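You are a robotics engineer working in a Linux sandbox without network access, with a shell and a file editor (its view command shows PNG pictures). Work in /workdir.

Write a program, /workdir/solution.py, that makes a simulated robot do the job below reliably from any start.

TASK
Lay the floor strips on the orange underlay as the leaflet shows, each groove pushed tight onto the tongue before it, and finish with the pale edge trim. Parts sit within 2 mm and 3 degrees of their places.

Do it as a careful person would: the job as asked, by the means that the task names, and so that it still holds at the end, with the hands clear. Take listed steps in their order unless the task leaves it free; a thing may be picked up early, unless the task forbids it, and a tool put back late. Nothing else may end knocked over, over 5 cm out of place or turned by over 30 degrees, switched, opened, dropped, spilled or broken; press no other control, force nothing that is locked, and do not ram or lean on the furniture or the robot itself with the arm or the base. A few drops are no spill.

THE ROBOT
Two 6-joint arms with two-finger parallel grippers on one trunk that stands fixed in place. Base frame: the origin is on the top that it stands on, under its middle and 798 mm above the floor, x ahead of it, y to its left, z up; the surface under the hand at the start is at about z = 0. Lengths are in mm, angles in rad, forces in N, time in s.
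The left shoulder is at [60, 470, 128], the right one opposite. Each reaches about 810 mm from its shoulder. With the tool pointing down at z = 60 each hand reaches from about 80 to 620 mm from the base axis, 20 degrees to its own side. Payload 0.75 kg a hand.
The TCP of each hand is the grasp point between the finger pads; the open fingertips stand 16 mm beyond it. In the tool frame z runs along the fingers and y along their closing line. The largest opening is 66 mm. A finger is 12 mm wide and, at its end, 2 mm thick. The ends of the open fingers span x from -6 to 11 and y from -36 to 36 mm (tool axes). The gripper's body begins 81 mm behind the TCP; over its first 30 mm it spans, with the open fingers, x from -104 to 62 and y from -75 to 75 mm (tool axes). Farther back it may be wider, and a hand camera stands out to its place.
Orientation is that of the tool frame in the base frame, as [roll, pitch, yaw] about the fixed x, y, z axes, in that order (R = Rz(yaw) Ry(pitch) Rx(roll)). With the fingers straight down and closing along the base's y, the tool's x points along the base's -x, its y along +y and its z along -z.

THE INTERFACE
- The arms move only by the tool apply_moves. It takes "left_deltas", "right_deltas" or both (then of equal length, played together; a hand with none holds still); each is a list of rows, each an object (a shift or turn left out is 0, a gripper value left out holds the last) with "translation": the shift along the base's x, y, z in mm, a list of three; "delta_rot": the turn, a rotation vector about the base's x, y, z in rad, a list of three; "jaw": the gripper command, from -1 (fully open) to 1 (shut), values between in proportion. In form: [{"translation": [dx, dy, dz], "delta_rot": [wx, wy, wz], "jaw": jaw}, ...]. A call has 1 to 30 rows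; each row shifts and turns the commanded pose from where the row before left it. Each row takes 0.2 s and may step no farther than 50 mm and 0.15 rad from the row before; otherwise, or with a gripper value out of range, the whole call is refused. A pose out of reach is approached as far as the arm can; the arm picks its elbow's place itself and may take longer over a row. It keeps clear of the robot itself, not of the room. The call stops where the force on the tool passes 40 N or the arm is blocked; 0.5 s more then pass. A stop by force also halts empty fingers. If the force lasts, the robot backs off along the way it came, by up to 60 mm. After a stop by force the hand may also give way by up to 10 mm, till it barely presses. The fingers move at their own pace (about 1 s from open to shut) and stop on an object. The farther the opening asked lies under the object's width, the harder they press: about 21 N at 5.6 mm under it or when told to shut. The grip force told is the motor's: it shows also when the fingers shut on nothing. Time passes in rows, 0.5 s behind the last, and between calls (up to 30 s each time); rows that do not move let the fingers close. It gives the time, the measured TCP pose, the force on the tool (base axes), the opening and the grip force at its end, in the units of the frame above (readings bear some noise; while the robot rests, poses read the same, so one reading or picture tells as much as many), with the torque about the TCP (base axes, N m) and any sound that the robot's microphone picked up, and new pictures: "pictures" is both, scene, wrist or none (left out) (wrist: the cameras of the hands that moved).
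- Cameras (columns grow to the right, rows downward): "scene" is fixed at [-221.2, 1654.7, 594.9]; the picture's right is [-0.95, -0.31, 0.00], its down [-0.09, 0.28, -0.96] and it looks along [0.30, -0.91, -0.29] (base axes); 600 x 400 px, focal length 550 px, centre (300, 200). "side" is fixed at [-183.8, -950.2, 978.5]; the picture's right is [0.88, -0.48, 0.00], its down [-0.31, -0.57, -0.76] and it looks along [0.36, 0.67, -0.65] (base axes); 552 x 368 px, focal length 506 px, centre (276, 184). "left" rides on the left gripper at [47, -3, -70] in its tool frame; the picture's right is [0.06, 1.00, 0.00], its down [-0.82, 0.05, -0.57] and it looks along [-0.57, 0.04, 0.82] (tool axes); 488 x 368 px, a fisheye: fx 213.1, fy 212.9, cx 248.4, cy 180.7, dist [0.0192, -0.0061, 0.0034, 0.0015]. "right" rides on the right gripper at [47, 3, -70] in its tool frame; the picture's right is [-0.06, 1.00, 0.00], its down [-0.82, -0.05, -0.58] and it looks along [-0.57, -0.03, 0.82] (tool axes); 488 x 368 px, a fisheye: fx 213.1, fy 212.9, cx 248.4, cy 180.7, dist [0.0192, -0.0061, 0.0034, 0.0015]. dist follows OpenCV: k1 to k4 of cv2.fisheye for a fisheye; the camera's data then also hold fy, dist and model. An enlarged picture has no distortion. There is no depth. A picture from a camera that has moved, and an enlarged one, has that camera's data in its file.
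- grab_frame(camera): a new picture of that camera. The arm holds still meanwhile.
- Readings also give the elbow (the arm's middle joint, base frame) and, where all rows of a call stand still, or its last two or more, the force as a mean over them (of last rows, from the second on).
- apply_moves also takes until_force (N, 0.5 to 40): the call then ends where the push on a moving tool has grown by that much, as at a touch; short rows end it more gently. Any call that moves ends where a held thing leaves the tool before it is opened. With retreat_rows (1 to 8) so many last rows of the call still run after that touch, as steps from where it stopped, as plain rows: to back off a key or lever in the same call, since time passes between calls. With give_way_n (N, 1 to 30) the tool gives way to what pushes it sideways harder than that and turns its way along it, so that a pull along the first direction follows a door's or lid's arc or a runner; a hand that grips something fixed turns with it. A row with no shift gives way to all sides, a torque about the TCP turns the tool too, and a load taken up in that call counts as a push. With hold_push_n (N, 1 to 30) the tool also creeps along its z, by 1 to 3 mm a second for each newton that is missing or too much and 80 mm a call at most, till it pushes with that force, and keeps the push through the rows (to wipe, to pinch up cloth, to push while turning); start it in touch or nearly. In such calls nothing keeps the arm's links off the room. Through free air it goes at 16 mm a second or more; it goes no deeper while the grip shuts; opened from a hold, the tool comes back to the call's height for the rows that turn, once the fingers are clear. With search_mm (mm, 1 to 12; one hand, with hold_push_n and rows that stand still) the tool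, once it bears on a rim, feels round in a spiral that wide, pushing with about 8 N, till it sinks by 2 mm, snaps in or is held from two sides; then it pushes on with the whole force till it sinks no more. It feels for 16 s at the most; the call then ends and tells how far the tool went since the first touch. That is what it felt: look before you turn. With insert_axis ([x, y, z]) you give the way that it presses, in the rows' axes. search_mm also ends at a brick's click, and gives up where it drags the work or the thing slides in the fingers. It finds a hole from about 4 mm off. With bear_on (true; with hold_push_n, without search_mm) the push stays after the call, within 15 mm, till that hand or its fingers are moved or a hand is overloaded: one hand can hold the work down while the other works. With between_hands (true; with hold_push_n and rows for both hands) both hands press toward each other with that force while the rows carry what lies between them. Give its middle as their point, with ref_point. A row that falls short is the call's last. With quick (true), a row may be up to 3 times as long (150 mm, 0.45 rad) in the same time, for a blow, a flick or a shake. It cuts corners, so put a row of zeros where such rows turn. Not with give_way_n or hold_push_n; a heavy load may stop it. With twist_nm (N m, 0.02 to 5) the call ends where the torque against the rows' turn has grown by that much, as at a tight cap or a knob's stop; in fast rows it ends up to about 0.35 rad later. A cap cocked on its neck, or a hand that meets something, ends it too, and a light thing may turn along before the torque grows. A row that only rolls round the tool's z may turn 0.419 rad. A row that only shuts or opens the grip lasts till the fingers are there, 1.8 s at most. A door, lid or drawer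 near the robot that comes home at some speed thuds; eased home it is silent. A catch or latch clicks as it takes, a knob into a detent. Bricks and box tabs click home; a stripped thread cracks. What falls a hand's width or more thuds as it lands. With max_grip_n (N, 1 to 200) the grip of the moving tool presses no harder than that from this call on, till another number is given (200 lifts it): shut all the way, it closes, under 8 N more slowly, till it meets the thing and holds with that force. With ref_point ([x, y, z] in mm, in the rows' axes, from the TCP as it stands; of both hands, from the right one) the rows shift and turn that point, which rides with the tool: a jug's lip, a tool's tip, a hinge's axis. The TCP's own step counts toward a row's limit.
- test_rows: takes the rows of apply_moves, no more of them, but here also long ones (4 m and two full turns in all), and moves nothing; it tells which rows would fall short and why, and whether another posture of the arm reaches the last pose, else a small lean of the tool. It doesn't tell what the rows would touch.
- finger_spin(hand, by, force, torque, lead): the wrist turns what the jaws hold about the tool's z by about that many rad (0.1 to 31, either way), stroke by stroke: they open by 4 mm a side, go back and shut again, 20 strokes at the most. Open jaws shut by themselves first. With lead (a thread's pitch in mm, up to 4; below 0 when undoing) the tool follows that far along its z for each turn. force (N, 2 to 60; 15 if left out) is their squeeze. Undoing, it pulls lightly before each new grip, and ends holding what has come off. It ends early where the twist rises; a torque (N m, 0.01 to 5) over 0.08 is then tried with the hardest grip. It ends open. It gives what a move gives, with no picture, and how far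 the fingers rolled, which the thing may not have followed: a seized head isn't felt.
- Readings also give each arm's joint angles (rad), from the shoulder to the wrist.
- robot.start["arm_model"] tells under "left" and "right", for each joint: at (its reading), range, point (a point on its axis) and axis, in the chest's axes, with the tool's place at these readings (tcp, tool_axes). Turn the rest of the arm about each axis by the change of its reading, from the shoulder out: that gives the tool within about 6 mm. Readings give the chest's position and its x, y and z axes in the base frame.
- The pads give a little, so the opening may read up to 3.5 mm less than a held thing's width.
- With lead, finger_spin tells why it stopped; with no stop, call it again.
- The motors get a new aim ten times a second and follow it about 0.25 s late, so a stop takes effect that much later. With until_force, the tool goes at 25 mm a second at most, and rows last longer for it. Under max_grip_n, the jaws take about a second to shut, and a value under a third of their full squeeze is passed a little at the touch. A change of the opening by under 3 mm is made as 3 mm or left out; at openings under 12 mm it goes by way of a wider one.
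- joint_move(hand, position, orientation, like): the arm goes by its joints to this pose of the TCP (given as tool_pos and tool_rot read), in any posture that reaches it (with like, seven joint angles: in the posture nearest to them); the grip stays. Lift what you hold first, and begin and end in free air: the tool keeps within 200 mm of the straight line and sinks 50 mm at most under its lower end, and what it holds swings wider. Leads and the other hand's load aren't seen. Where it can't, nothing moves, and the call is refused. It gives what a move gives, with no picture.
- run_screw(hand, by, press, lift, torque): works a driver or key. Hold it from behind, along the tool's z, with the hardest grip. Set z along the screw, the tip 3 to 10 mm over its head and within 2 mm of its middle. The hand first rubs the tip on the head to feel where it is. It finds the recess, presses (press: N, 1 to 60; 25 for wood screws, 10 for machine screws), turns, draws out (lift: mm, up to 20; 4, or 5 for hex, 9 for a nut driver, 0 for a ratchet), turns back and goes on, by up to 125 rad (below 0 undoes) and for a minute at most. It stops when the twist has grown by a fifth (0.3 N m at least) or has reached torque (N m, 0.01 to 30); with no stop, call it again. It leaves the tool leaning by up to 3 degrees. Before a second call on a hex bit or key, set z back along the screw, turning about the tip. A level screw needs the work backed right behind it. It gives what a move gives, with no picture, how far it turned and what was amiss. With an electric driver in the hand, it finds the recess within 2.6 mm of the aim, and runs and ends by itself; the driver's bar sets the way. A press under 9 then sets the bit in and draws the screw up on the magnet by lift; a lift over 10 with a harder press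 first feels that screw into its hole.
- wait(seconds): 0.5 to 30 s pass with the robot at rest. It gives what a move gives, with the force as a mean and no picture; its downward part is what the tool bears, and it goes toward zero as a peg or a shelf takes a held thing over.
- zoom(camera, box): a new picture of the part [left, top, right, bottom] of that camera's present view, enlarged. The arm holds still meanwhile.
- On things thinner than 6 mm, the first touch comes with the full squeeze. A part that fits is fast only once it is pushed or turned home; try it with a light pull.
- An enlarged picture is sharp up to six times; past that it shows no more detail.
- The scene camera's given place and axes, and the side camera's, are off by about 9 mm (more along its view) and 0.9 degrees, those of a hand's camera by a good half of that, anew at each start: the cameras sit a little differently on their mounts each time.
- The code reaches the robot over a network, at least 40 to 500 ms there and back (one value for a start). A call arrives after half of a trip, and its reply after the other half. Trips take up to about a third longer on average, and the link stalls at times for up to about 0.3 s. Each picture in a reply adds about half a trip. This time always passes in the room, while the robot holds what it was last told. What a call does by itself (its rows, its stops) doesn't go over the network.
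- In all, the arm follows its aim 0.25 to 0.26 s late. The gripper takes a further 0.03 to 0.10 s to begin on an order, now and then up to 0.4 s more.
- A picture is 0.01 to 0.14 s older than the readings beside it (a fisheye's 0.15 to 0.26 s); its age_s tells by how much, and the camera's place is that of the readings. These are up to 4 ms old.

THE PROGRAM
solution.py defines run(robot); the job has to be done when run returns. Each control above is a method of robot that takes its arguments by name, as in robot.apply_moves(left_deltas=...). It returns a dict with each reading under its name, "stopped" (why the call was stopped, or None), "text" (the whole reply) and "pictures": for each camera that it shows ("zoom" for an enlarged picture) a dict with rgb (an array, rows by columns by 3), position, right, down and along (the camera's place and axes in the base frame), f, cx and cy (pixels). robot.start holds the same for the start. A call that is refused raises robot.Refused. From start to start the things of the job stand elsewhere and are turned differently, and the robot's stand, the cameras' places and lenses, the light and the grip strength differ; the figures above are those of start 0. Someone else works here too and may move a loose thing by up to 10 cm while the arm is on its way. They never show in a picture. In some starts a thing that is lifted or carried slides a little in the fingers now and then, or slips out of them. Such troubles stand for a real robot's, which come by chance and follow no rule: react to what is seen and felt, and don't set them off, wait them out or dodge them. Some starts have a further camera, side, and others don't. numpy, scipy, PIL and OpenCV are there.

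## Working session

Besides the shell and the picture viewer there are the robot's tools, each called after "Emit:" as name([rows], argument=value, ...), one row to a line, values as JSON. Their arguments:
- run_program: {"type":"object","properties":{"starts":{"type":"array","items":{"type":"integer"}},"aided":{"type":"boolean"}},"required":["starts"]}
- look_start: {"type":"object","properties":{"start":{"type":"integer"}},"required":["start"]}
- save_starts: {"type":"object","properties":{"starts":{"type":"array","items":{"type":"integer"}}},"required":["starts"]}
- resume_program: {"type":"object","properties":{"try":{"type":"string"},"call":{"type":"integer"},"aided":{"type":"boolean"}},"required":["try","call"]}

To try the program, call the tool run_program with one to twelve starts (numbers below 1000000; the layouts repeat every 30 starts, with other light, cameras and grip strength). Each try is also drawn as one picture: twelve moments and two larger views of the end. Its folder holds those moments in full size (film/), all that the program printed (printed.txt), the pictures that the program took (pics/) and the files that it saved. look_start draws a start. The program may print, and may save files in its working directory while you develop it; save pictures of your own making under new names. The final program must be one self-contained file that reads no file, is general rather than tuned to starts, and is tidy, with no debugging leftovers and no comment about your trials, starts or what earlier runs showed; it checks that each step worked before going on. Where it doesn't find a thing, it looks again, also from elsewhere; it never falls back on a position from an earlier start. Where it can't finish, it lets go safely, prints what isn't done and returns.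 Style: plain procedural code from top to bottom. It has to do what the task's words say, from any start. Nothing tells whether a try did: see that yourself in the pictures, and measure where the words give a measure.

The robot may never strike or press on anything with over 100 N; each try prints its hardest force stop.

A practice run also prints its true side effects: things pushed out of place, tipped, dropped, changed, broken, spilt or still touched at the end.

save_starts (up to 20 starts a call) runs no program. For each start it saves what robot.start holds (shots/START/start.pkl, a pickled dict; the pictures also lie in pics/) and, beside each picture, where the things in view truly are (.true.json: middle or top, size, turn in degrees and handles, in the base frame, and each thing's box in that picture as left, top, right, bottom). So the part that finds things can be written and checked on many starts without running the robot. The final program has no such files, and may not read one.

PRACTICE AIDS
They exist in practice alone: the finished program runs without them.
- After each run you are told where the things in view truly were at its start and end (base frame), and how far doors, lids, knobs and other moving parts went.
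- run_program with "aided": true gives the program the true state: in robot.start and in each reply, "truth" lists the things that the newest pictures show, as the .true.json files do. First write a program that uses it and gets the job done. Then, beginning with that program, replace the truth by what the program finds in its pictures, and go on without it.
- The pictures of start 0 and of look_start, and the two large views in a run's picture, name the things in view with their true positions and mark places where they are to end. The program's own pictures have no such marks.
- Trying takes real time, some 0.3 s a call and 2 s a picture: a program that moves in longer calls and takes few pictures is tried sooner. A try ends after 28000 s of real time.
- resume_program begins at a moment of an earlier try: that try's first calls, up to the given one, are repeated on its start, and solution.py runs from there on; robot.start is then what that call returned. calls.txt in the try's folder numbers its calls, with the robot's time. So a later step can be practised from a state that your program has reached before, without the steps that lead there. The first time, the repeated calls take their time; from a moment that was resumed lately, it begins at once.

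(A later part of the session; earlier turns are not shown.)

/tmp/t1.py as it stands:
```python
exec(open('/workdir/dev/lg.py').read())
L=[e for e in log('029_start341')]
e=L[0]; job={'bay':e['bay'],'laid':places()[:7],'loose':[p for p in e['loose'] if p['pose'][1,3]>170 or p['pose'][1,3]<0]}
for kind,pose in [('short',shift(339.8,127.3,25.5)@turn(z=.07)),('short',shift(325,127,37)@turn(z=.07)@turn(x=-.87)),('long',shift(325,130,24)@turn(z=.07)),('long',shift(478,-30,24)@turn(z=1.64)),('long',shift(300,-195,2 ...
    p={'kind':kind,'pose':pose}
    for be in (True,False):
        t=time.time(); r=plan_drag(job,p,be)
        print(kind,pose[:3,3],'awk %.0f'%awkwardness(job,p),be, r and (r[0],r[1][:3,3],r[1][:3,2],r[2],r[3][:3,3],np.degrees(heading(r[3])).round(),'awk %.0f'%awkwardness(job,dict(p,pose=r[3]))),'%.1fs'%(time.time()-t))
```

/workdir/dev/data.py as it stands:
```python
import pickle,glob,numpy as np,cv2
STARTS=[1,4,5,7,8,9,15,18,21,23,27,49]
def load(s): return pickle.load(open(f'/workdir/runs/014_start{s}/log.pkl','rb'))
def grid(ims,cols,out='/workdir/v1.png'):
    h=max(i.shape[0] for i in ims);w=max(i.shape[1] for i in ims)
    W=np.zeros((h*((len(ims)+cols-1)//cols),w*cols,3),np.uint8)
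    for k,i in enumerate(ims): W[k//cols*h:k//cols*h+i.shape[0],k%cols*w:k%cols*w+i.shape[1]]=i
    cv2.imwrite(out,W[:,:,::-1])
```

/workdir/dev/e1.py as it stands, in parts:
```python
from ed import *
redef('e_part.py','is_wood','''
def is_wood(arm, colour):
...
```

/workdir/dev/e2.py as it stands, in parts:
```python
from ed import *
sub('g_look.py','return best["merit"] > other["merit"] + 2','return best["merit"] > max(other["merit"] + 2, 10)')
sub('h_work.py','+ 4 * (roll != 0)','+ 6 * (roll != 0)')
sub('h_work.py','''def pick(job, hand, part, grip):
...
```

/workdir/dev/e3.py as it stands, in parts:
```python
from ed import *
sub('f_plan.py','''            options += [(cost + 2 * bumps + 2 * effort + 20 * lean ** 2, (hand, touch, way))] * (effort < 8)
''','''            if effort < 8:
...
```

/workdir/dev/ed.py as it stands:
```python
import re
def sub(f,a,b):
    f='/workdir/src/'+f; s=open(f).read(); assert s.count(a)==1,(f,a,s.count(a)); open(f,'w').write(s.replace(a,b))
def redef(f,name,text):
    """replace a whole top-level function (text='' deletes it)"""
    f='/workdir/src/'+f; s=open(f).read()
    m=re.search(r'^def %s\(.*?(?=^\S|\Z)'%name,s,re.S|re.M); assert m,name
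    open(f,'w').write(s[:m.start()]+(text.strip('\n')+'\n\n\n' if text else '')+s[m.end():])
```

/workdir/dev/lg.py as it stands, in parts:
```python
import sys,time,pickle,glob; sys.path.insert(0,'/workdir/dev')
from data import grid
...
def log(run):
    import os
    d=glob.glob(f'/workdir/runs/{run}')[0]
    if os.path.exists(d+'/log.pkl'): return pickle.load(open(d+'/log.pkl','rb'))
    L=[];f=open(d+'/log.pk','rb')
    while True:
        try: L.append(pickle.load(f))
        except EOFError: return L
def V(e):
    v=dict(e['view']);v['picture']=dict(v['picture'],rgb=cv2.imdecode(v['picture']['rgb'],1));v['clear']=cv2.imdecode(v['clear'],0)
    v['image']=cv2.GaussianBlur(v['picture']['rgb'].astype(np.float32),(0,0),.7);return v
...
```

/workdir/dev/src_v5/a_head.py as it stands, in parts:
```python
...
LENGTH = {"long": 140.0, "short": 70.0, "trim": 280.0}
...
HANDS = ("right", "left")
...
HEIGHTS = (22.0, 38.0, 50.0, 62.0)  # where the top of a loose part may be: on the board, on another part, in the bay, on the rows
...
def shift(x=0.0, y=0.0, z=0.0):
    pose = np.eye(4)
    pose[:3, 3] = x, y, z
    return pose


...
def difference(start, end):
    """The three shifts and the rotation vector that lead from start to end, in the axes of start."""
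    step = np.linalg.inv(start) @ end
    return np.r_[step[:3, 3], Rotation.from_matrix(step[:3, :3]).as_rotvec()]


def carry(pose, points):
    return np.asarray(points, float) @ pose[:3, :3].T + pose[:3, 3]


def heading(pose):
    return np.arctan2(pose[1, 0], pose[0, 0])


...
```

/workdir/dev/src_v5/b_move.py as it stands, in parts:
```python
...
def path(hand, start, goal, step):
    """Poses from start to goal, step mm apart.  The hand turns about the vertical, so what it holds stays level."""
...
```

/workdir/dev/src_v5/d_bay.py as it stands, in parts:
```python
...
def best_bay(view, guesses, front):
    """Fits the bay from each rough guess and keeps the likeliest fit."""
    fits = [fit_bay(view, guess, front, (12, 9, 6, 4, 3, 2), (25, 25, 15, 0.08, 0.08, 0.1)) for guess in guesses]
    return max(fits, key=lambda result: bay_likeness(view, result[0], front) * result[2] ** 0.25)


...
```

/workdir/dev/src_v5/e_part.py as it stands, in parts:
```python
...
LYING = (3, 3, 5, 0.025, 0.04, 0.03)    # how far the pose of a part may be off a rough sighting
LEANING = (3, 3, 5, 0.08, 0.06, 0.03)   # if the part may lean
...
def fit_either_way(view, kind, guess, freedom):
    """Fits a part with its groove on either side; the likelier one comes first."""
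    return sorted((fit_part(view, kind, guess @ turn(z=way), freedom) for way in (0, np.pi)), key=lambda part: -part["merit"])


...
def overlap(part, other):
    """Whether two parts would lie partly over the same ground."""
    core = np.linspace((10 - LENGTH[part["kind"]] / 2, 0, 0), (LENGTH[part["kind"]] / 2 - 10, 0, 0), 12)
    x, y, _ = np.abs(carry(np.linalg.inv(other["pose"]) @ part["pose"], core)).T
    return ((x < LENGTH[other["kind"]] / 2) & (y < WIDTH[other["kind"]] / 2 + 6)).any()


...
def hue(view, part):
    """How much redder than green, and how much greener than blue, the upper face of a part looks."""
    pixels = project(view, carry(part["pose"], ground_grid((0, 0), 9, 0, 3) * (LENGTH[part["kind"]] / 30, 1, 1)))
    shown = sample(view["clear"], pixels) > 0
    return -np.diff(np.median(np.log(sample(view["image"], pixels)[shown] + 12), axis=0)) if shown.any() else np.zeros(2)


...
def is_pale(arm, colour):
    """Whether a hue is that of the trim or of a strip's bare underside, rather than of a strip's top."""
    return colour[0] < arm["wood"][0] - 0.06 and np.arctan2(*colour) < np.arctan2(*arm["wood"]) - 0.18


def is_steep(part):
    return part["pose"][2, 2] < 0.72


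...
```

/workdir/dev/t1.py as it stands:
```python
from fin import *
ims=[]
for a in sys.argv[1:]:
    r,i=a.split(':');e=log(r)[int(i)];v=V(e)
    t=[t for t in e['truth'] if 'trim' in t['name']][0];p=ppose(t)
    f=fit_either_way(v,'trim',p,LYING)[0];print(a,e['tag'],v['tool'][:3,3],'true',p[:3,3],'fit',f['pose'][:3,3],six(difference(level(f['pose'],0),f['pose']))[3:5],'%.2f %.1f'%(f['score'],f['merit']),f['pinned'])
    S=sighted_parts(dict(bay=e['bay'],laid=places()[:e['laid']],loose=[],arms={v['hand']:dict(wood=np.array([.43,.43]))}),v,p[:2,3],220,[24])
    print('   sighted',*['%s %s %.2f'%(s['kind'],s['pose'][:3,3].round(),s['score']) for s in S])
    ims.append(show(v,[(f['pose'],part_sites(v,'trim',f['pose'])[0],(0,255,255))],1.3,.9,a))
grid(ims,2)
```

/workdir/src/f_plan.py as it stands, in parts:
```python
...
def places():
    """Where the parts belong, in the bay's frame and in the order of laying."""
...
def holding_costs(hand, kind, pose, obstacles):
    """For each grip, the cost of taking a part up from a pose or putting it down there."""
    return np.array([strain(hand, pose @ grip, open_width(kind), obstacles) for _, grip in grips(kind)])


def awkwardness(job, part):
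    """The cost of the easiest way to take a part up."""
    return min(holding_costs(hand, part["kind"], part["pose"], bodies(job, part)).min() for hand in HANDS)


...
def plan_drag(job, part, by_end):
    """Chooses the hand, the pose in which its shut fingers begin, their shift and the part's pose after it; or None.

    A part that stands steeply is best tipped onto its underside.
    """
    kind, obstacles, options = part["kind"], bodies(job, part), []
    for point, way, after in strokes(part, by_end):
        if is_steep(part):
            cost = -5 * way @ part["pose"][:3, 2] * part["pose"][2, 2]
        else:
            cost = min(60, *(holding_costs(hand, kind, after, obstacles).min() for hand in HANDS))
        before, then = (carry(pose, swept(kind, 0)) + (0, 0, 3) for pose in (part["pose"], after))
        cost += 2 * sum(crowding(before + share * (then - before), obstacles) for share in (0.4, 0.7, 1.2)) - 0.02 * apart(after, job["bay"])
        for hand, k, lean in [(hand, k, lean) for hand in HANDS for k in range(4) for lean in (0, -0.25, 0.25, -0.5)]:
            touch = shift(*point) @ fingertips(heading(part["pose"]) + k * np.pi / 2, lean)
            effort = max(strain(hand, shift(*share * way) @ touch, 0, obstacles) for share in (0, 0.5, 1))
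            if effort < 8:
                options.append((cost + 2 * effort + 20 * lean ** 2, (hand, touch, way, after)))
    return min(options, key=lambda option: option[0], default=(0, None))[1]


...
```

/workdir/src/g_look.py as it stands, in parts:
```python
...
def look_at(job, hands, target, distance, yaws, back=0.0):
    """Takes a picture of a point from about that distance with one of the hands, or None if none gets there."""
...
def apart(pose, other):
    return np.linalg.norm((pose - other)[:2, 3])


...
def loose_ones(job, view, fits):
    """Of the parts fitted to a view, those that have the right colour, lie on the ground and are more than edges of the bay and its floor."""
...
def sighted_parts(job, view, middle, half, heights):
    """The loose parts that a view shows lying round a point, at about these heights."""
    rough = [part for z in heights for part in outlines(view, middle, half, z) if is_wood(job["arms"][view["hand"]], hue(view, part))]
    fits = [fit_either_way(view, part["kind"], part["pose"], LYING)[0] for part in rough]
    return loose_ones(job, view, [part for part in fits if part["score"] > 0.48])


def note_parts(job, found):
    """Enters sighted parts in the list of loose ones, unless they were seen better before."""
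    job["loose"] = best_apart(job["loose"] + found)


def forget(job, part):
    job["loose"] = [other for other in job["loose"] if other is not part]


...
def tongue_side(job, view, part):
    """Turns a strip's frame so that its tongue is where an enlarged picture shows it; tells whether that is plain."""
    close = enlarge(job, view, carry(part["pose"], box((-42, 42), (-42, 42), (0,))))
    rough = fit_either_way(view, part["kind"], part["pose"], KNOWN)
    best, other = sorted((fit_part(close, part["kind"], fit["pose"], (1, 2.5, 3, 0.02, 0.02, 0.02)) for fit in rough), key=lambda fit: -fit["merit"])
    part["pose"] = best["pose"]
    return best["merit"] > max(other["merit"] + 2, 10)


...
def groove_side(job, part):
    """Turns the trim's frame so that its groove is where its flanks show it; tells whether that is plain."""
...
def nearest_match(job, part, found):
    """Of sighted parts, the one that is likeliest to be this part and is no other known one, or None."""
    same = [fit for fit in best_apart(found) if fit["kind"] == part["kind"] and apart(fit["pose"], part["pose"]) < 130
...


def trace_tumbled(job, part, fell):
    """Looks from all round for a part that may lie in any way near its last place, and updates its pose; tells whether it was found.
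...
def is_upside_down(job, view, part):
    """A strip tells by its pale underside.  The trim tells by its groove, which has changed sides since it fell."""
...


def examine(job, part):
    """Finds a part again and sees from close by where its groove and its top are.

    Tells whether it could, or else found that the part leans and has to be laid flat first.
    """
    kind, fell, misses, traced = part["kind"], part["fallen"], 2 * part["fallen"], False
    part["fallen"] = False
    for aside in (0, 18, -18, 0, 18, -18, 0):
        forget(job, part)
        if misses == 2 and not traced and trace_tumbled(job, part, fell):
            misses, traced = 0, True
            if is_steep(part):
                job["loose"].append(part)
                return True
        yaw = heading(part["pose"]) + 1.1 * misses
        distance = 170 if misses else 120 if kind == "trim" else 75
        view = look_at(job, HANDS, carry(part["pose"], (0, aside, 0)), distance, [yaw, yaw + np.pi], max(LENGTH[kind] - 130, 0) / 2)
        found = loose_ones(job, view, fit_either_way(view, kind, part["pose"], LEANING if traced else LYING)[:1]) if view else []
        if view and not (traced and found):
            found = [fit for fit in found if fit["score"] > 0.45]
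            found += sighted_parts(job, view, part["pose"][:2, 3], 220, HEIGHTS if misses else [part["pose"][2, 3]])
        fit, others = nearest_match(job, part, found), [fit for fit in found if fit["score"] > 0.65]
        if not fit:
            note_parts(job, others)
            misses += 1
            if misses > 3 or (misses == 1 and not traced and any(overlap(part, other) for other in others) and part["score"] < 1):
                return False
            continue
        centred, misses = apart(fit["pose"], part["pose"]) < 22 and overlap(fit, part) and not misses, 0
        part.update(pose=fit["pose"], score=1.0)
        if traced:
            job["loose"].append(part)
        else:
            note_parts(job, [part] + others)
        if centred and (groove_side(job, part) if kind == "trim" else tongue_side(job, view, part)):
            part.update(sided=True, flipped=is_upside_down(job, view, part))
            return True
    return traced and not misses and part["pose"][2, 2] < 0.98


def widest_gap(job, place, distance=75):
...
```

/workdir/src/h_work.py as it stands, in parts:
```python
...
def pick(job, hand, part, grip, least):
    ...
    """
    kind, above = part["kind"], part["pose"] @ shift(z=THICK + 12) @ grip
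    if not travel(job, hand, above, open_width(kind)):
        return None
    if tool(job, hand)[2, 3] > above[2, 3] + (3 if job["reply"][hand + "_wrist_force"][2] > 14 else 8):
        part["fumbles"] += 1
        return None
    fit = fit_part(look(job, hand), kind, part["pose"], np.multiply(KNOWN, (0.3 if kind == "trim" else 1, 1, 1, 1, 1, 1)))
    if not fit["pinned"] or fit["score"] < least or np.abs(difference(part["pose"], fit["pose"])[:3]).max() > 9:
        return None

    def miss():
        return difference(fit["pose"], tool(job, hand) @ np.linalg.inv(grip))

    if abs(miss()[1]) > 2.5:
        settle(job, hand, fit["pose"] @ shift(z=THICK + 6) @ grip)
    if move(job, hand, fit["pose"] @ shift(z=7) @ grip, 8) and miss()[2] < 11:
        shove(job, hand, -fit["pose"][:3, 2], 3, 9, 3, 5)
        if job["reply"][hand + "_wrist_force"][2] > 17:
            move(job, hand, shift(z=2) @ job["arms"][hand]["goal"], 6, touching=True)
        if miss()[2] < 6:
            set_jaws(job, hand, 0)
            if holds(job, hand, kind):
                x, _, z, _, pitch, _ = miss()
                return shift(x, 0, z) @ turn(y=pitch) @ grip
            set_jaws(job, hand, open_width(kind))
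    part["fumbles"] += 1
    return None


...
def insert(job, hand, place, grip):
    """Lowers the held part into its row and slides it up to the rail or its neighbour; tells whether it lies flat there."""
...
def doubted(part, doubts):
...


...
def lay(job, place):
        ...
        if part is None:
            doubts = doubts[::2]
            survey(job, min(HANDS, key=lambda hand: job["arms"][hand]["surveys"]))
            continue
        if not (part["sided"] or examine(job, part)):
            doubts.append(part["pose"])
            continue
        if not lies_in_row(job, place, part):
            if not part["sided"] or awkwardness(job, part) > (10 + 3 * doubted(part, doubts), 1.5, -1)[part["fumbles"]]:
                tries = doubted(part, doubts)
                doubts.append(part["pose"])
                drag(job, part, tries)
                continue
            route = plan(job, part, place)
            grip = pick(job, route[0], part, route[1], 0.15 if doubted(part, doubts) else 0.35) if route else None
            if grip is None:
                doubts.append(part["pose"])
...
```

View /workdir/v1.png

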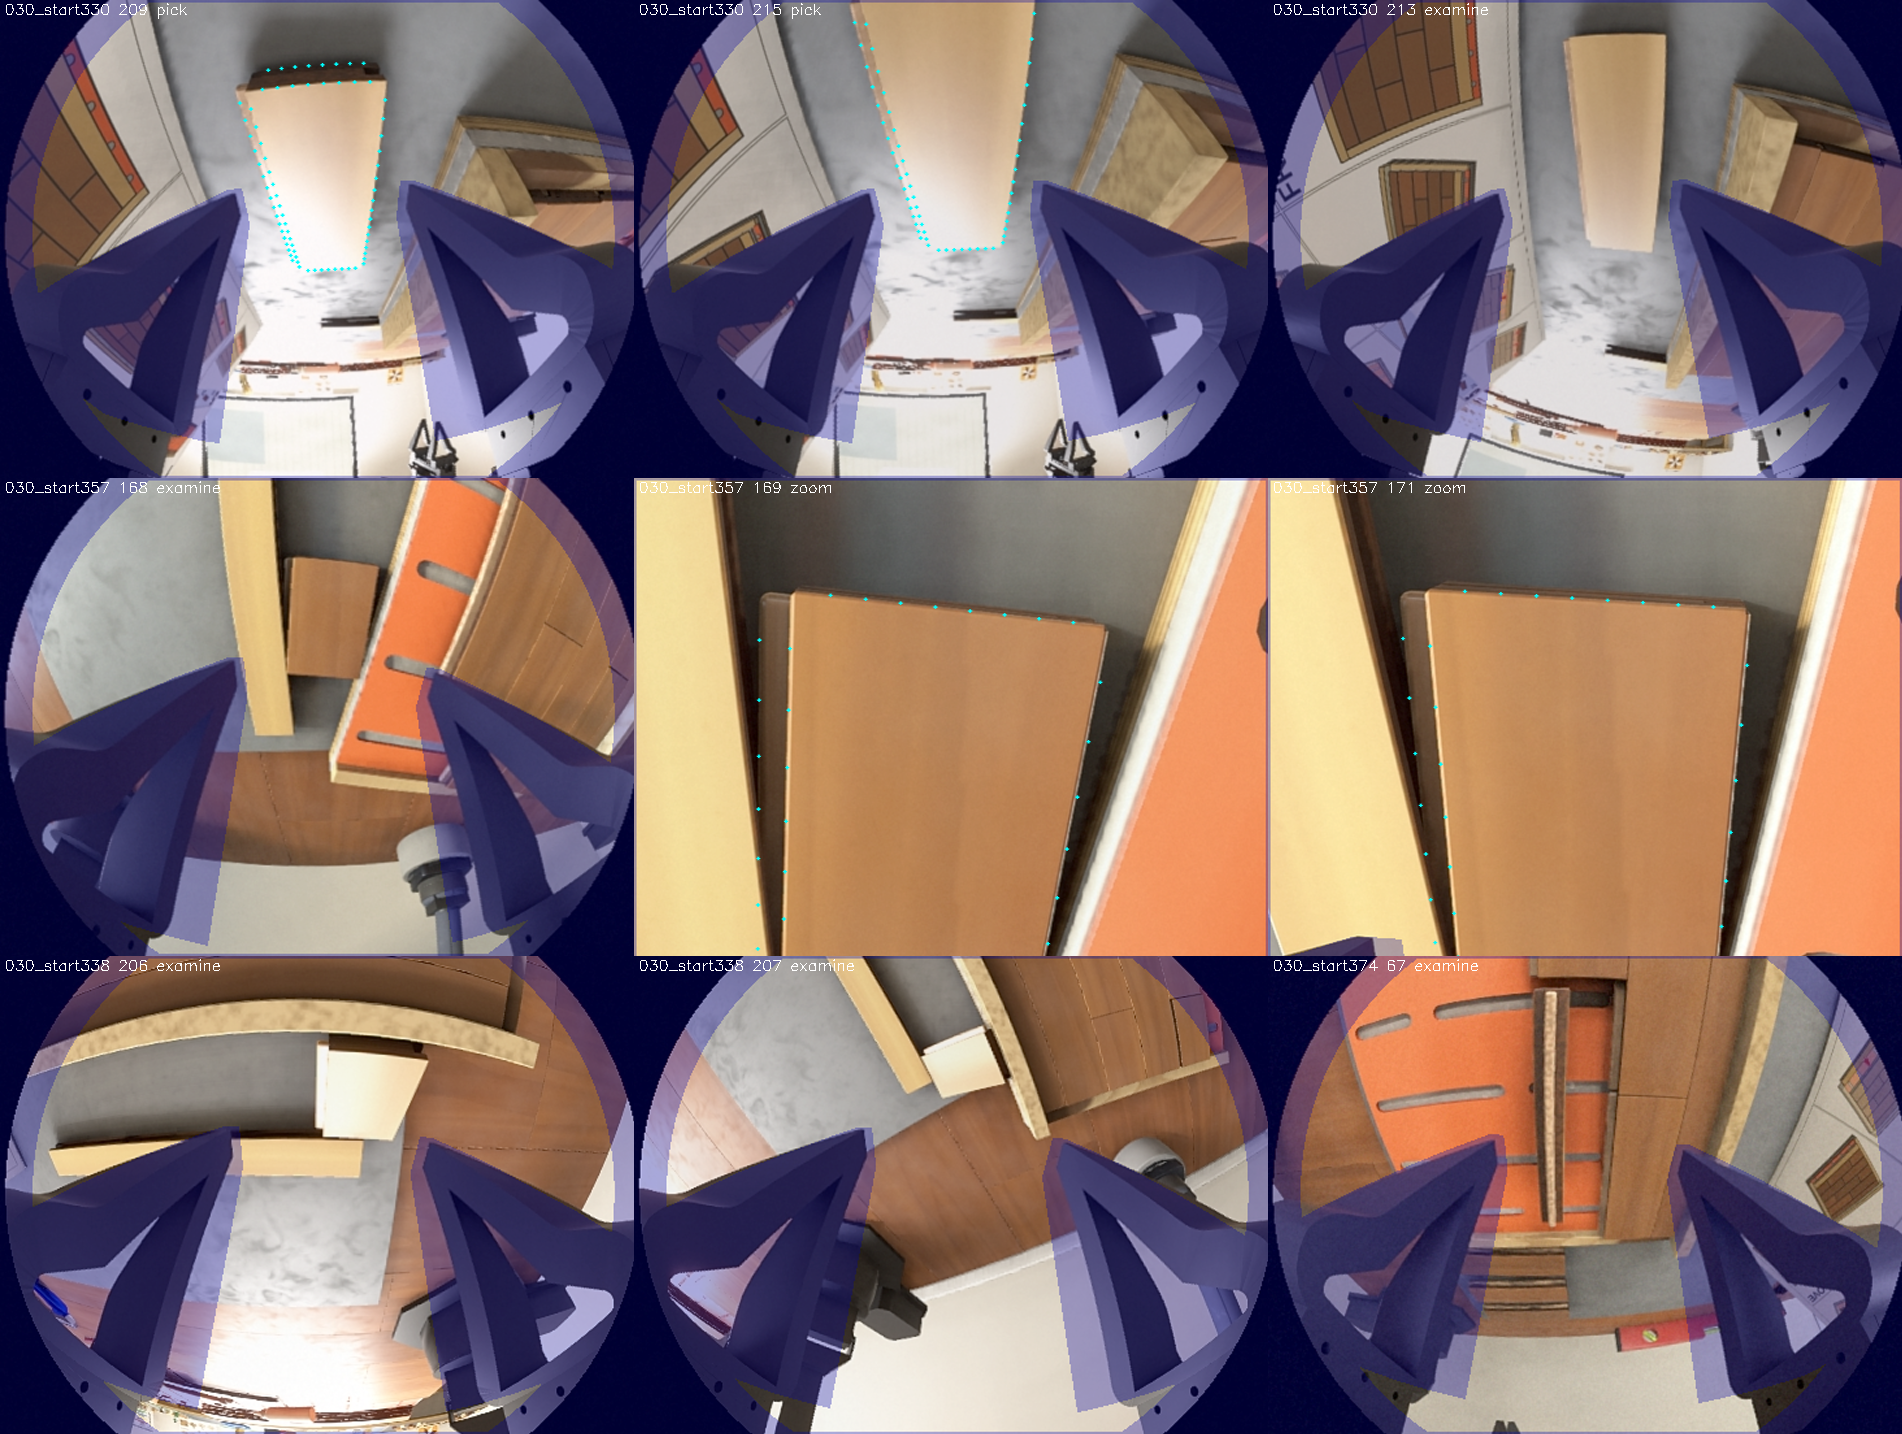

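```bash
cd /workdir; cat > /tmp/e5.py <<'EOF'
import sys; sys.path.insert(0,'/workdir/dev')
from ed import *
sub('h_work.py','''    if not fit["pinned"] or fit["score"] < least or np.abs(difference(part["pose"], fit["pose"])[:3]).max() > 9:
        return None
''','''    shown = fit["merit"] > 17 or (fit["pinned"] and fit["score"] > least)
    if not shown or np.abs(difference(part["pose"], fit["pose"])[:3]).max() > 9:
        return None
''')
sub('h_work.py','''        if miss()[2] < 6:
''','''        if miss()[2] < 6 + 3 * part["fumbles"]:
''')
sub('f_plan.py','''            cost = min(60, *(holding_costs(hand, kind, after, obstacles).min() for hand in HANDS))
''','''            easiest = min(holding_costs(hand, kind, after, obstacles).min() for hand in HANDS)
            cost = min(easiest, 12) + 50 * np.isinf(easiest)
''')
sub('f_plan.py','''for share in (0.4, 0.7, 1.2)) - 0.02 * apart(after, job["bay"])
        for hand, k, lean in [(hand, k, lean) for hand in HANDS for k in range(4) for lean in (0, -0.25, 0.25, -0.5)]:
''','''for share in (0.4, 0.7, 1.2)) - 0.05 * apart(after, np.eye(4))
        for hand, k, lean in [(hand, k, lean) for hand in HANDS for k in ((1, 3) if is_steep(part) else range(4)) for lean in (0, -0.25, 0.25, -0.5)]:
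''')
sub('f_plan.py','''    A part that stands steeply is best tipped onto its underside.
''','''    A part is best moved away from the trunk.  One that stands steeply is best tipped onto its underside,
    with the fingertips across its groove, which they would jam in.
''')
sub('g_look.py','''    """Turns a strip's frame so that its tongue is where an enlarged picture shows it; tells whether that is plain."""
''','''    """Turns a strip's frame so that its tongue is where an enlarged picture shows it; tells how plain that is, from 0 up."""
''')
sub('g_look.py','''    return best["merit"] > max(other["merit"] + 2, 10)
''','''    return (best["merit"] - other["merit"]) * (best["merit"] > 10)
''')
redef('g_look.py','examine','''
def examine(job, part):
    """Finds a part again and sees from close by where its groove and its top are.

    Tells whether it could, or else found that the part leans and has to be laid flat first.
    """
    kind, fell, misses, traced, groove = part["kind"], part["fallen"], 2 * part["fallen"], False, np.zeros(3)
    part["fallen"] = False
    for views, aside in enumerate((0, 18, -18, 0, 18, -18, 0)):
        forget(job, part)
        if misses == 2 and not traced and trace_tumbled(job, part, fell):
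            misses, traced = 0, True
            if is_steep(part):
                break
        yaw = heading(part["pose"]) + 1.1 * misses
        distance = 170 if misses else 120 if kind == "trim" else 75
        view = look_at(job, HANDS, carry(part["pose"], (0, aside, 0)), distance, [yaw, yaw + np.pi], max(LENGTH[kind] - 130, 0) / 2)
        found = loose_ones(job, view, fit_either_way(view, kind, part["pose"], LEANING if traced else LYING)[:1]) if view else []
        if view and not (traced and found):
            found = [fit for fit in found if fit["score"] > 0.45]
            found += sighted_parts(job, view, part["pose"][:2, 3], 220, HEIGHTS if misses else [part["pose"][2, 3]])
        fit, others = nearest_match(job, part, found), [fit for fit in found if fit["score"] > 0.65]
        if not fit:
            note_parts(job, others)
            misses += 1
            if misses > 3 or (misses == 1 and not traced and any(overlap(part, other) for other in others) and part["score"] < 1):
                break
            continue
        centred, misses = apart(fit["pose"], part["pose"]) < 22 and overlap(fit, part) and not misses, 0
        part.update(pose=fit["pose"], score=1.0)
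        if traced:
            job["loose"].append(part)
        else:
            note_parts(job, [part] + others)
        if not centred:
            continue
        if kind != "trim":
            groove += tongue_side(job, view, part) * part["pose"][:3, 1]
        if groove_side(job, part) if kind == "trim" else groove @ part["pose"][:3, 1] > 2 + views / 3:
            part.update(sided=True, flipped=is_upside_down(job, view, part))
            return True
    leans = traced and part["pose"][2, 2] < 0.98
    if leans:
        forget(job, part)
        job["loose"].append(part)
    return leans
''')
EOF
python3 /tmp/e5.py; cat > /tmp/t2.py <<'EOF'
exec(open('/workdir/dev/lg.py').read())
import re
# hue of flipped vs upright parts in sided views, relative to the starter strip's hue
for run in sorted(glob.glob('/workdir/runs/03[0]_start*'))+sorted(glob.glob('/workdir/runs/028_start*')):
    L=log(run.split('/')[-1]); wood={}
    for h in HANDS:
        B=[e for e in L if 'measure_bay' in e['stack'] and e['view']['hand']==h and e['bay'] is not None]
        bay=[e for e in L if e['tag']=='survey'][0]['bay']
        hs=[]
        for e in B:
            v=V(e); p=best_bay(v,[bay],87)[0]; hs.append(hue(v,{'kind':'trim','pose':p@shift(y=105,z=15)}))
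        wood[h]=np.median([x for x in hs if x.any()],axis=0)
    R={0:[],1:[]}
    for i,e in enumerate(L):
        if e['tag']=='zoom' and e['fits'] and e['fits'][0]['kind']!='trim' and L[i-1]['truth']:
            f=max(e['fits'][-2:],key=lambda f:f['merit']); v=V(L[i-1])
            T=[t for t in L[i-1]['truth'] if f['kind'] in t['name']]
            if not T: continue
            t=min(T,key=lambda t:np.linalg.norm(f['pose'][:2,3]-t['centre'][:2]))
            if np.linalg.norm(f['pose'][:2,3]-t['centre'][:2])>20: continue
            c=hue(v,f);w=wood[v['hand']]
            R[int(t['tilt']>90)].append((c[0]-w[0],np.arctan2(*c)-np.arctan2(*w)))
    print(run[-12:],wood['right'],'up min',np.min(R[0],0),np.array(R[0])[np.argmin(np.array(R[0])[:,1])],len(R[0]),'| flipped',*[np.array(x) for x in R[1][:8]])
EOF
python3 -W ignore /tmp/t2.py
```

```text
030_start330 [0.37 0.3 ] up min [-0.06 -0.11] [-0.03 -0.11] 23 | flipped [-0.17 -0.2 ] [-0.17 -0.18] [-0.17 -0.18] [-0.17 -0.16] [-0.18 -0.17] [-0.17 -0.17] [-0.17 -0.15] [-0.17 -0.21]
030_start334 [0.33 0.28] up min [-0.04 -0.14] [ 0.02 -0.14] 24 | flipped [-0.15 -0.32] [-0.16 -0.36] [-0.09 -0.3 ] [-0.08 -0.28] [-0.16 -0.37] [-0.09 -0.29] [-0.08 -0.28] [-0.09 -0.28]
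030_start338 [0.39 0.34] up min [-0.07 -0.13] [ 0.   -0.13] 17 | flipped [-0.14 -0.32] [-0.14 -0.32] [-0.16 -0.34] [-0.14 -0.32] [-0.16 -0.32] [-0.17 -0.34] [-0.15 -0.33] [-0.15 -0.34]
030_start341 [0.32 0.23] up min [-0.   -0.14] [ 0.07 -0.14] 36 | flipped
030_start352 [0.37 0.36] up min [-0.11 -0.08] [-0.01 -0.08] 21 | flipped [-0.14 -0.22] [-0.15 -0.23] [-0.14 -0.23] [-0.15 -0.25] [-0.09 -0.22] [-0.16 -0.26] [-0.18 -0.27] [-0.16 -0.3 ]
030_start355 [0.39 0.33] up min [-0.08 -0.09] [ 0.01 -0.09] 31 | flipped [-0.16 -0.34] [-0.18 -0.36] [-0.22 -0.37]
030_start357 [0.4  0.44] up min [-0.07 -0.05] [-0.01 -0.05] 120 | flipped [-0.18 -0.23]
030_start362 [0.41 0.37] up min [-0.17 -0.13] [-0.02 -0.13] 32 | flipped
030_start366 [0.43 0.37] up min [-0.06 -0.1 ] [-0.  -0.1] 23 | flipped [-0.16 -0.28] [-0.12 -0.14] [-0.12 -0.15] [-0.13 -0.15] [-0.18 -0.21]
030_start369 [0.41 0.49] up min [-0.03 -0.06] [ 0.02 -0.06] 18 | flipped [-0.14 -0.15] [-0.15 -0.18]
030_start372 [0.41 0.4 ] up min [-0.11 -0.07] [-0.   -0.07] 22 | flipped [-0.17 -0.22] [-0.12 -0.23]
030_start374 [0.42 0.38] up min [ 0.   -0.07] [ 0.02 -0.07] 8 | flipped [-0.21 -0.27]
028_start338 [0.38 0.34] up min [-0.07 -0.1 ] [ 0.05 -0.1 ] 19 | flipped [-0.12 -0.31] [-0.18 -0.32] [-0.17 -0.33] [-0.17 -0.31] [-0.19 -0.33]
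028_start341 [0.34 0.24] up min [-0.03 -0.19] [ 0.06 -0.19] 17 | flipped
028_start346 [0.35 0.21] up min [-0.04 -0.15] [ 0.03 -0.15] 20 | flipped [-0.23 -0.34] [-0.23 -0.35] [-0.23 -0.33] [-0.27 -0.47] [-0.23 -0.36] [-0.23 -0.36] [-0.24 -0.38] [-0.24 -0.39]
```

```bash
cd /workdir; cat > /tmp/t3.py <<'EOF'
exec(open('/workdir/dev/lg.py').read())
ALL=[]
for run in sorted(glob.glob('/workdir/runs/030_start*')+glob.glob('/workdir/runs/02[4-8]_start*')):
  try:
    L=log(run.split('/')[-1]); wood={}
    for h in HANDS:
        B=[e for e in L if 'measure_bay' in e['stack'] and e['view']['hand']==h and e['bay'] is not None]
        bay=[e for e in L if e['tag']=='survey'][0]['bay']
        hs=[]
        for e in B:
            v=V(e); p=best_bay(v,[bay],87)[0]; hs.append(hue(v,{'kind':'trim','pose':p@shift(y=105,z=15)}))
        wood[h]=np.median([x for x in hs if x.any()],axis=0)
    for i,e in enumerate(L):
        if e['tag']=='zoom' and e['fits'] and L[i-1]['truth']:
            f=max(e['fits'][-2:],key=lambda f:f['merit']); v=V(L[i-1])
            T=[t for t in L[i-1]['truth'] if f['kind'] in t['name']]
            if not T: continue
            t=min(T,key=lambda t:np.linalg.norm(f['pose'][:2,3]-t['centre'][:2]))
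            if np.linalg.norm(f['pose'][:2,3]-t['centre'][:2])>20: continue
            c=hue(v,f);w=wood[v['hand']]
            if c.any(): ALL.append((2 if f['kind']=='trim' else int(t['tilt']>90),*c,*w,int(run[-3:]) if run[-3:].isdigit() else 0,i))
  except Exception as x: print(run,x)
np.save('/tmp/hues.npy',ALL)
EOF
python3 -W ignore /tmp/t3.py; cat > /tmp/t4.py <<'EOF'
import numpy as np
np.set_printoptions(precision=2,suppress=True,linewidth=200)
A=np.load('/tmp/hues.npy');k=A[:,0];d0=A[:,1]-A[:,3];d1=np.arctan2(A[:,1],A[:,2])-np.arctan2(A[:,3],A[:,4])
print([(k==i).sum() for i in range(3)])
for a in (0,.5,1,1.5,2,3):
    s=(a*d0+d1)/(1+a);print(a,'up',np.sort(s[k==0])[:6],'flip',np.sort(s[k==1])[-6:],'trim',np.sort(s[k==2])[-4:])
s=(d0+d1)/2
for i in np.argsort(s+9*(k!=0))[:6]: print(A[i],d0[i].round(2),d1[i].round(2))
EOF
python3 /tmp/t4.py
```

```text
[np.int64(917), np.int64(127), np.int64(123)]
0 up [-0.19 -0.18 -0.17 -0.15 -0.15 -0.14] flip [-0.15 -0.15 -0.15 -0.15 -0.14 -0.14] trim [-0.25 -0.25 -0.25 -0.22]
0.5 up [-0.12 -0.11 -0.11 -0.11 -0.1  -0.1 ] flip [-0.16 -0.15 -0.14 -0.14 -0.14 -0.13] trim [-0.23 -0.23 -0.22 -0.22]
1 up [-0.1  -0.1  -0.09 -0.09 -0.09 -0.09] flip [-0.16 -0.15 -0.14 -0.14 -0.13 -0.13] trim [-0.22 -0.21 -0.21 -0.21]
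1.5 up [-0.1  -0.1  -0.1  -0.1  -0.09 -0.09] flip [-0.14 -0.14 -0.14 -0.14 -0.13 -0.13] trim [-0.21 -0.21 -0.2  -0.2 ]
2 up [-0.11 -0.11 -0.1  -0.1  -0.1  -0.1 ] flip [-0.13 -0.13 -0.13 -0.13 -0.13 -0.13] trim [-0.21 -0.2  -0.2  -0.2 ]
3 up [-0.13 -0.12 -0.1  -0.1  -0.1  -0.1 ] flip [-0.12 -0.12 -0.12 -0.11 -0.11 -0.11] trim [-0.2  -0.19 -0.19 -0.19]
[  0.     0.32   0.44   0.41   0.46 205.   125.  ] -0.09 -0.1
[  0.     0.34   0.37   0.41   0.35 338.   105.  ] -0.07 -0.12
[  0.     0.29   0.29   0.41   0.35 362.    96.  ] -0.11 -0.07
[  0.     0.4    0.52   0.4    0.37 251.    73.  ] -0.01 -0.18
[  0.     0.3    0.3    0.41   0.35 362.    85.  ] -0.11 -0.07
[  0.     0.3    0.3    0.41   0.35 362.   147.  ] -0.11 -0.07
```

```bash
cd /workdir; cat > /tmp/e6.py <<'EOF'
import sys; sys.path.insert(0,'/workdir/dev')
from ed import *
sub('e_part.py','''    return colour[0] < arm["wood"][0] - 0.06 and np.arctan2(*colour) < np.arctan2(*arm["wood"]) - 0.18
''','''    return colour[0] + np.arctan2(*colour) < arm["wood"][0] + np.arctan2(*arm["wood"]) - 0.23
''')
EOF
python3 /tmp/e6.py; grep -n "merit\"\] > 17\|3 \* part\[\"fumbles\"\]\|views / 3" src/*.py; python3 -W ignore /tmp/t1.py | cut -c1-230; which pyflakes; python3 -m pyflakes --version
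```

```text
src/g_look.py:272:        if groove_side(job, part) if kind == "trim" else groove @ part["pose"][:3, 1] > 2 + views / 3:
src/h_work.py:19:    shown = fit["merit"] > 17 or (fit["pinned"] and fit["score"] > least)
src/h_work.py:32:        if miss()[2] < 6 + 3 * part["fumbles"]:
short [339.8 127.3  25.5] awk 27 True ('left', array([391.31, 121.85,  31.49]), array([ 0.02, -0.25, -0.97]), array([-64.84,  -4.55,   0.  ]), array([294.58, 139.78,  25.5 ]), np.float64(-26.0), 'awk 6') 0.5s
short [339.8 127.3  25.5] awk 27 False ('left', array([339.8, 127.3,  41.5]), array([ 0.,  0., -1.]), array([-22.64,  19.68,   0.  ]), array([317.16, 146.98,  25.5 ]), np.float64(4.0), 'awk 13') 0.4s
short [325. 127.  37.] awk 13 True ('left', array([275.11, 109.35,  55.1 ]), array([-0.,  0., -1.]), array([39.9,  2.8,  0. ]), array([352.04, 139.17,  37.  ]), np.float64(22.0), 'awk inf') 0.2s
short [325. 127.  37.] awk 13 False ('left', array([326.14, 110.76,  65.85]), array([ 0.02, -0.25, -0.97]), array([-2.8, 39.9,  0. ]), array([322.2, 166.9,  37. ]), np.float64(4.0), 'awk 5') 0.0s
long [325. 130.  24.] awk 27 True ('left', array([411.7 , 123.05,  29.5 ]), array([-0.,  0., -1.]), array([-64.84,  -4.55,   0.  ]), array([271.52, 135.19,  24.  ]), np.float64(-3.0), 'awk 15') 0.5s
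long [325. 130.  24.] awk 27 False ('left', array([325., 130.,  40.]), array([ 0.,  0., -1.]), array([-29.93,  -2.1 ,   0.  ]), array([295.07, 127.9 ,  24.  ]), np.float64(4.0), 'awk 25') 0.4s
long [478. -30.  24.] awk 12 True ('right', array([ 467.03, -116.97,   29.99]), array([ 0.25,  0.02, -0.97]), array([-4.49, 64.84,  0.  ]), array([483.23,  23.48,  24.  ]), np.float64(87.0), 'awk 0') 0.3s
long [478. -30.  24.] awk 12 False ('right', array([474.05, -30.27,  40.49]), array([ 0.25,  0.02, -0.97]), array([ 22.63, -19.7 ,   0.  ]), array([500.63, -49.7 ,  24.  ]), np.float64(94.0), 'awk 0') 0.2s
long [ 300. -195.   24.] awk 8 True ('right', array([ 214.21, -201.02,   29.5 ]), array([ 0.,  0., -1.]), array([64.84,  4.55,  0.  ]), array([ 355.11, -191.14,   24.  ]), np.float64(4.0), 'awk 7') 0.5s
long [ 300. -195.   24.] awk 8 False ('right', array([ 300., -195.,   40.]), array([ 0.,  0., -1.]), array([29.93,  2.1 ,  0.  ]), array([ 329.93, -192.9 ,   24.  ]), np.float64(4.0), 'awk 7') 0.3s
short [ 300. -130.   47.] awk 0 True ('right', array([ 249.12, -133.57,   52.5 ]), array([ 0.,  0., -1.]), array([64.84,  4.55,  0.  ]), array([ 355.11, -126.14,   47.  ]), np.float64(4.0), 'awk 0') 0.5s
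short [ 300. -130.   47.] awk 0 False ('right', array([ 300., -130.,   63.]), array([ 0.,  0., -1.]), array([ 22.64, -19.68,   0.  ]), array([ 322.64, -149.68,   47.  ]), np.float64(4.0), 'awk 0') 0.4s
long [ 93. -48.  15.] awk inf True None 0.1s
long [ 93. -48.  15.] awk inf False None 0.1swhich: no pyflakes in (/usr/local/sbin:/usr/local/bin:/usr/sbin:/usr/bin:/sbin:/bin)
python3.13: No module named pyflakes
```

```bash
cd /workdir; cat > /tmp/t5.py <<'EOF'
exec(open('/workdir/dev/lg.py').read())
L=[e for e in log('029_start341')]
e=L[0]; job={'bay':e['bay'],'laid':places()[:7],'loose':[p for p in e['loose'] if p['pose'][1,3]>170 or p['pose'][1,3]<0]}
for kind,x in (('short',197),('short',340),('long',260),('long',340)):
    p={'kind':kind,'pose':e['bay']@shift(x-291,132.5+25,-8)}
    out=[]
    for n in range(9):
        a=awkwardness(job,p); out.append('(%d,%d a%.0f)'%(*p['pose'][:2,3],a))
        if a<10: break
        r=plan_drag(job,p,True)
        if not r: out.append('None'); break
        p['pose']=shift(*0.85*r[2])@p['pose']
    print(kind,*out)
EOF
python3 -W ignore /tmp/t5.py
```

```text
short (182,117 a27) (127,113 a26) (93,110 a11) (59,108 a12) None
short (325,128 a28) (359,130 a30) (325,128 a28) (359,130 a30) (325,128 a28) (359,130 a30) (325,128 a28) (359,130 a30) (325,128 a28)
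long (245,122 a27) (300,126 a27) (334,129 a27) (300,126 a27) (334,129 a27) (300,126 a27) (334,129 a27) (300,126 a27) (334,129 a27)
long (325,128 a27) (291,125 a27) (325,128 a27) (291,125 a27) (325,128 a27) (291,125 a27) (325,128 a27) (291,125 a27) (325,128 a27)
```

```bash
cd /workdir; sed -i 's/- 0.05 \* apart(after, np.eye(4))/- 0.2 * apart(after, np.eye(4))/' src/f_plan.py; python3 -W ignore /tmp/t5.py;  python3 -W ignore /tmp/t1.py | sed 's/array//g' | cut -c1-200
```

```text
short (182,117 a27) (127,113 a26) (93,110 a11) (59,108 a12) None
short (325,128 a28) (359,130 a30) (414,135 a26) (469,139 a5)
long (245,122 a27) (300,126 a27) (334,129 a27) (389,133 a31) (444,137 a5)
long (325,128 a27) (380,132 a30) (435,136 a5)
short [339.8 127.3  25.5] awk 27 True ('left', ([288.92, 123.73,  31.  ]), ([ 0.,  0., -1.]), ([39.9,  2.8,  0. ]), ([373.72, 129.68,  25.5 ]), np.float64(4.0), 'awk 29') 0.5s
short [339.8 127.3  25.5] awk 27 False ('left', ([339.8, 127.3,  41.5]), ([ 0.,  0., -1.]), ([19.68, 22.64,  0.  ]), ([359.48, 149.94,  25.5 ]), np.float64(4.0), 'awk 13') 0.4s
short [325. 127.  37.] awk 13 True ('left', ([275.11, 109.35,  55.1 ]), ([-0.,  0., -1.]), ([39.9,  2.8,  0. ]), ([352.04, 139.17,  37.  ]), np.float64(22.0), 'awk inf') 0.2s
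short [325. 127.  37.] awk 13 False ('left', ([326.14, 110.76,  65.85]), ([ 0.02, -0.25, -0.97]), ([-2.8, 39.9,  0. ]), ([322.2, 166.9,  37. ]), np.float64(4.0), 'awk 5') 0.0s
long [325. 130.  24.] awk 27 True ('left', ([239.21, 123.98,  29.5 ]), ([ 0.,  0., -1.]), ([64.84,  4.55,  0.  ]), ([380.11, 133.86,  24.  ]), np.float64(4.0), 'awk 31') 0.6s
long [325. 130.  24.] awk 27 False ('left', ([325., 130.,  40.]), ([ 0.,  0., -1.]), ([29.93,  2.1 ,  0.  ]), ([354.93, 132.1 ,  24.  ]), np.float64(4.0), 'awk 30') 0.4s
long [478. -30.  24.] awk 12 True ('right', ([ 467.03, -116.97,   29.99]), ([ 0.25,  0.02, -0.97]), ([-4.49, 64.84,  0.  ]), ([483.23,  23.48,  24.  ]), np.float64(87.0), 'awk 0') 0.3s
long [478. -30.  24.] awk 12 False ('right', ([474.05, -30.27,  40.49]), ([ 0.25,  0.02, -0.97]), ([ 22.63, -19.7 ,   0.  ]), ([500.63, -49.7 ,  24.  ]), np.float64(94.0), 'awk 0') 0.2s
long [ 300. -195.   24.] awk 8 True ('right', ([ 214.21, -201.02,   29.5 ]), ([ 0.,  0., -1.]), ([64.84,  4.55,  0.  ]), ([ 355.11, -191.14,   24.  ]), np.float64(4.0), 'awk 7') 0.5s
long [ 300. -195.   24.] awk 8 False ('right', ([ 300., -195.,   40.]), ([ 0.,  0., -1.]), ([ 22.64, -19.68,   0.  ]), ([ 322.64, -214.68,   24.  ]), np.float64(4.0), 'awk 0') 0.4s
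short [ 300. -130.   47.] awk 0 True ('right', ([ 249.12, -133.57,   52.5 ]), ([ 0.,  0., -1.]), ([64.84,  4.55,  0.  ]), ([ 355.11, -126.14,   47.  ]), np.float64(4.0), 'awk 0') 0.5s
short [ 300. -130.   47.] awk 0 False ('right', ([ 300., -130.,   63.]), ([ 0.,  0., -1.]), ([ 22.64, -19.68,   0.  ]), ([ 322.64, -149.68,   47.  ]), np.float64(4.0), 'awk 0') 0.3s
long [ 93. -48.  15.] awk inf True None 0.1s
long [ 93. -48.  15.] awk inf False None 0.1s
```

```bash
cd /workdir; python3 - <<'EOF'
import sys; sys.path.insert(0,'/workdir/dev')
from ed import *
sub('h_work.py','(10 + 3 * doubted(part, doubts), 1.5, -1)','(12 + 3 * doubted(part, doubts), 1.5, -1)')
EOF
dev/build.sh; cp -r src dev/src_v6; python3 - <<'EOF'
import ast,re,builtins
s=open('/workdir/solution.py').read(); t=ast.parse(s)
top=[n.name for n in t.body if isinstance(n,ast.FunctionDef)]+[x.id for n in t.body if isinstance(n,ast.Assign) for y in n.targets for x in ast.walk(y) if isinstance(x,ast.Name)]
loads={n.id for n in ast.walk(t) if isinstance(n,ast.Name) and isinstance(n.ctx,ast.Load)}
print('unused',[n for n in top if n not in loads])
stores={n.id for n in ast.walk(t) if isinstance(n,ast.Name) and isinstance(n.ctx,ast.Store)}|{a.arg for n in ast.walk(t) if isinstance(n,ast.arguments) for a in n.args}|{n.name for n in ast.walk(t) if isinstance(n,ast.FunctionDef)}
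print('undefined',[n for n in loads if n not in stores and not hasattr(builtins,n)])
for f in t.body:
    if isinstance(f,ast.FunctionDef):
        l={n.id for n in ast.walk(f) if isinstance(n,ast.Name) and isinstance(n.ctx,ast.Load)}
        st={n.id for n in ast.walk(f) if isinstance(n,ast.Name) and isinstance(n.ctx,ast.Store)}|{a.arg for a in f.args.args}
        u=[x for x in st if x not in l and x!='_']
        if u: print(f.name,u)
print(max(map(len,s.split('\n'))), sum(len(l)>150 for l in s.split('\n')), re.findall(r'truth|open\(|pickle',s))
EOF
```

```text
1649 solution.py
unused []
undefined ['least_squares', 'error', 'cKDTree', 'Rotation', 'np', 'ndimage', 'cv2']
156 3 []
```

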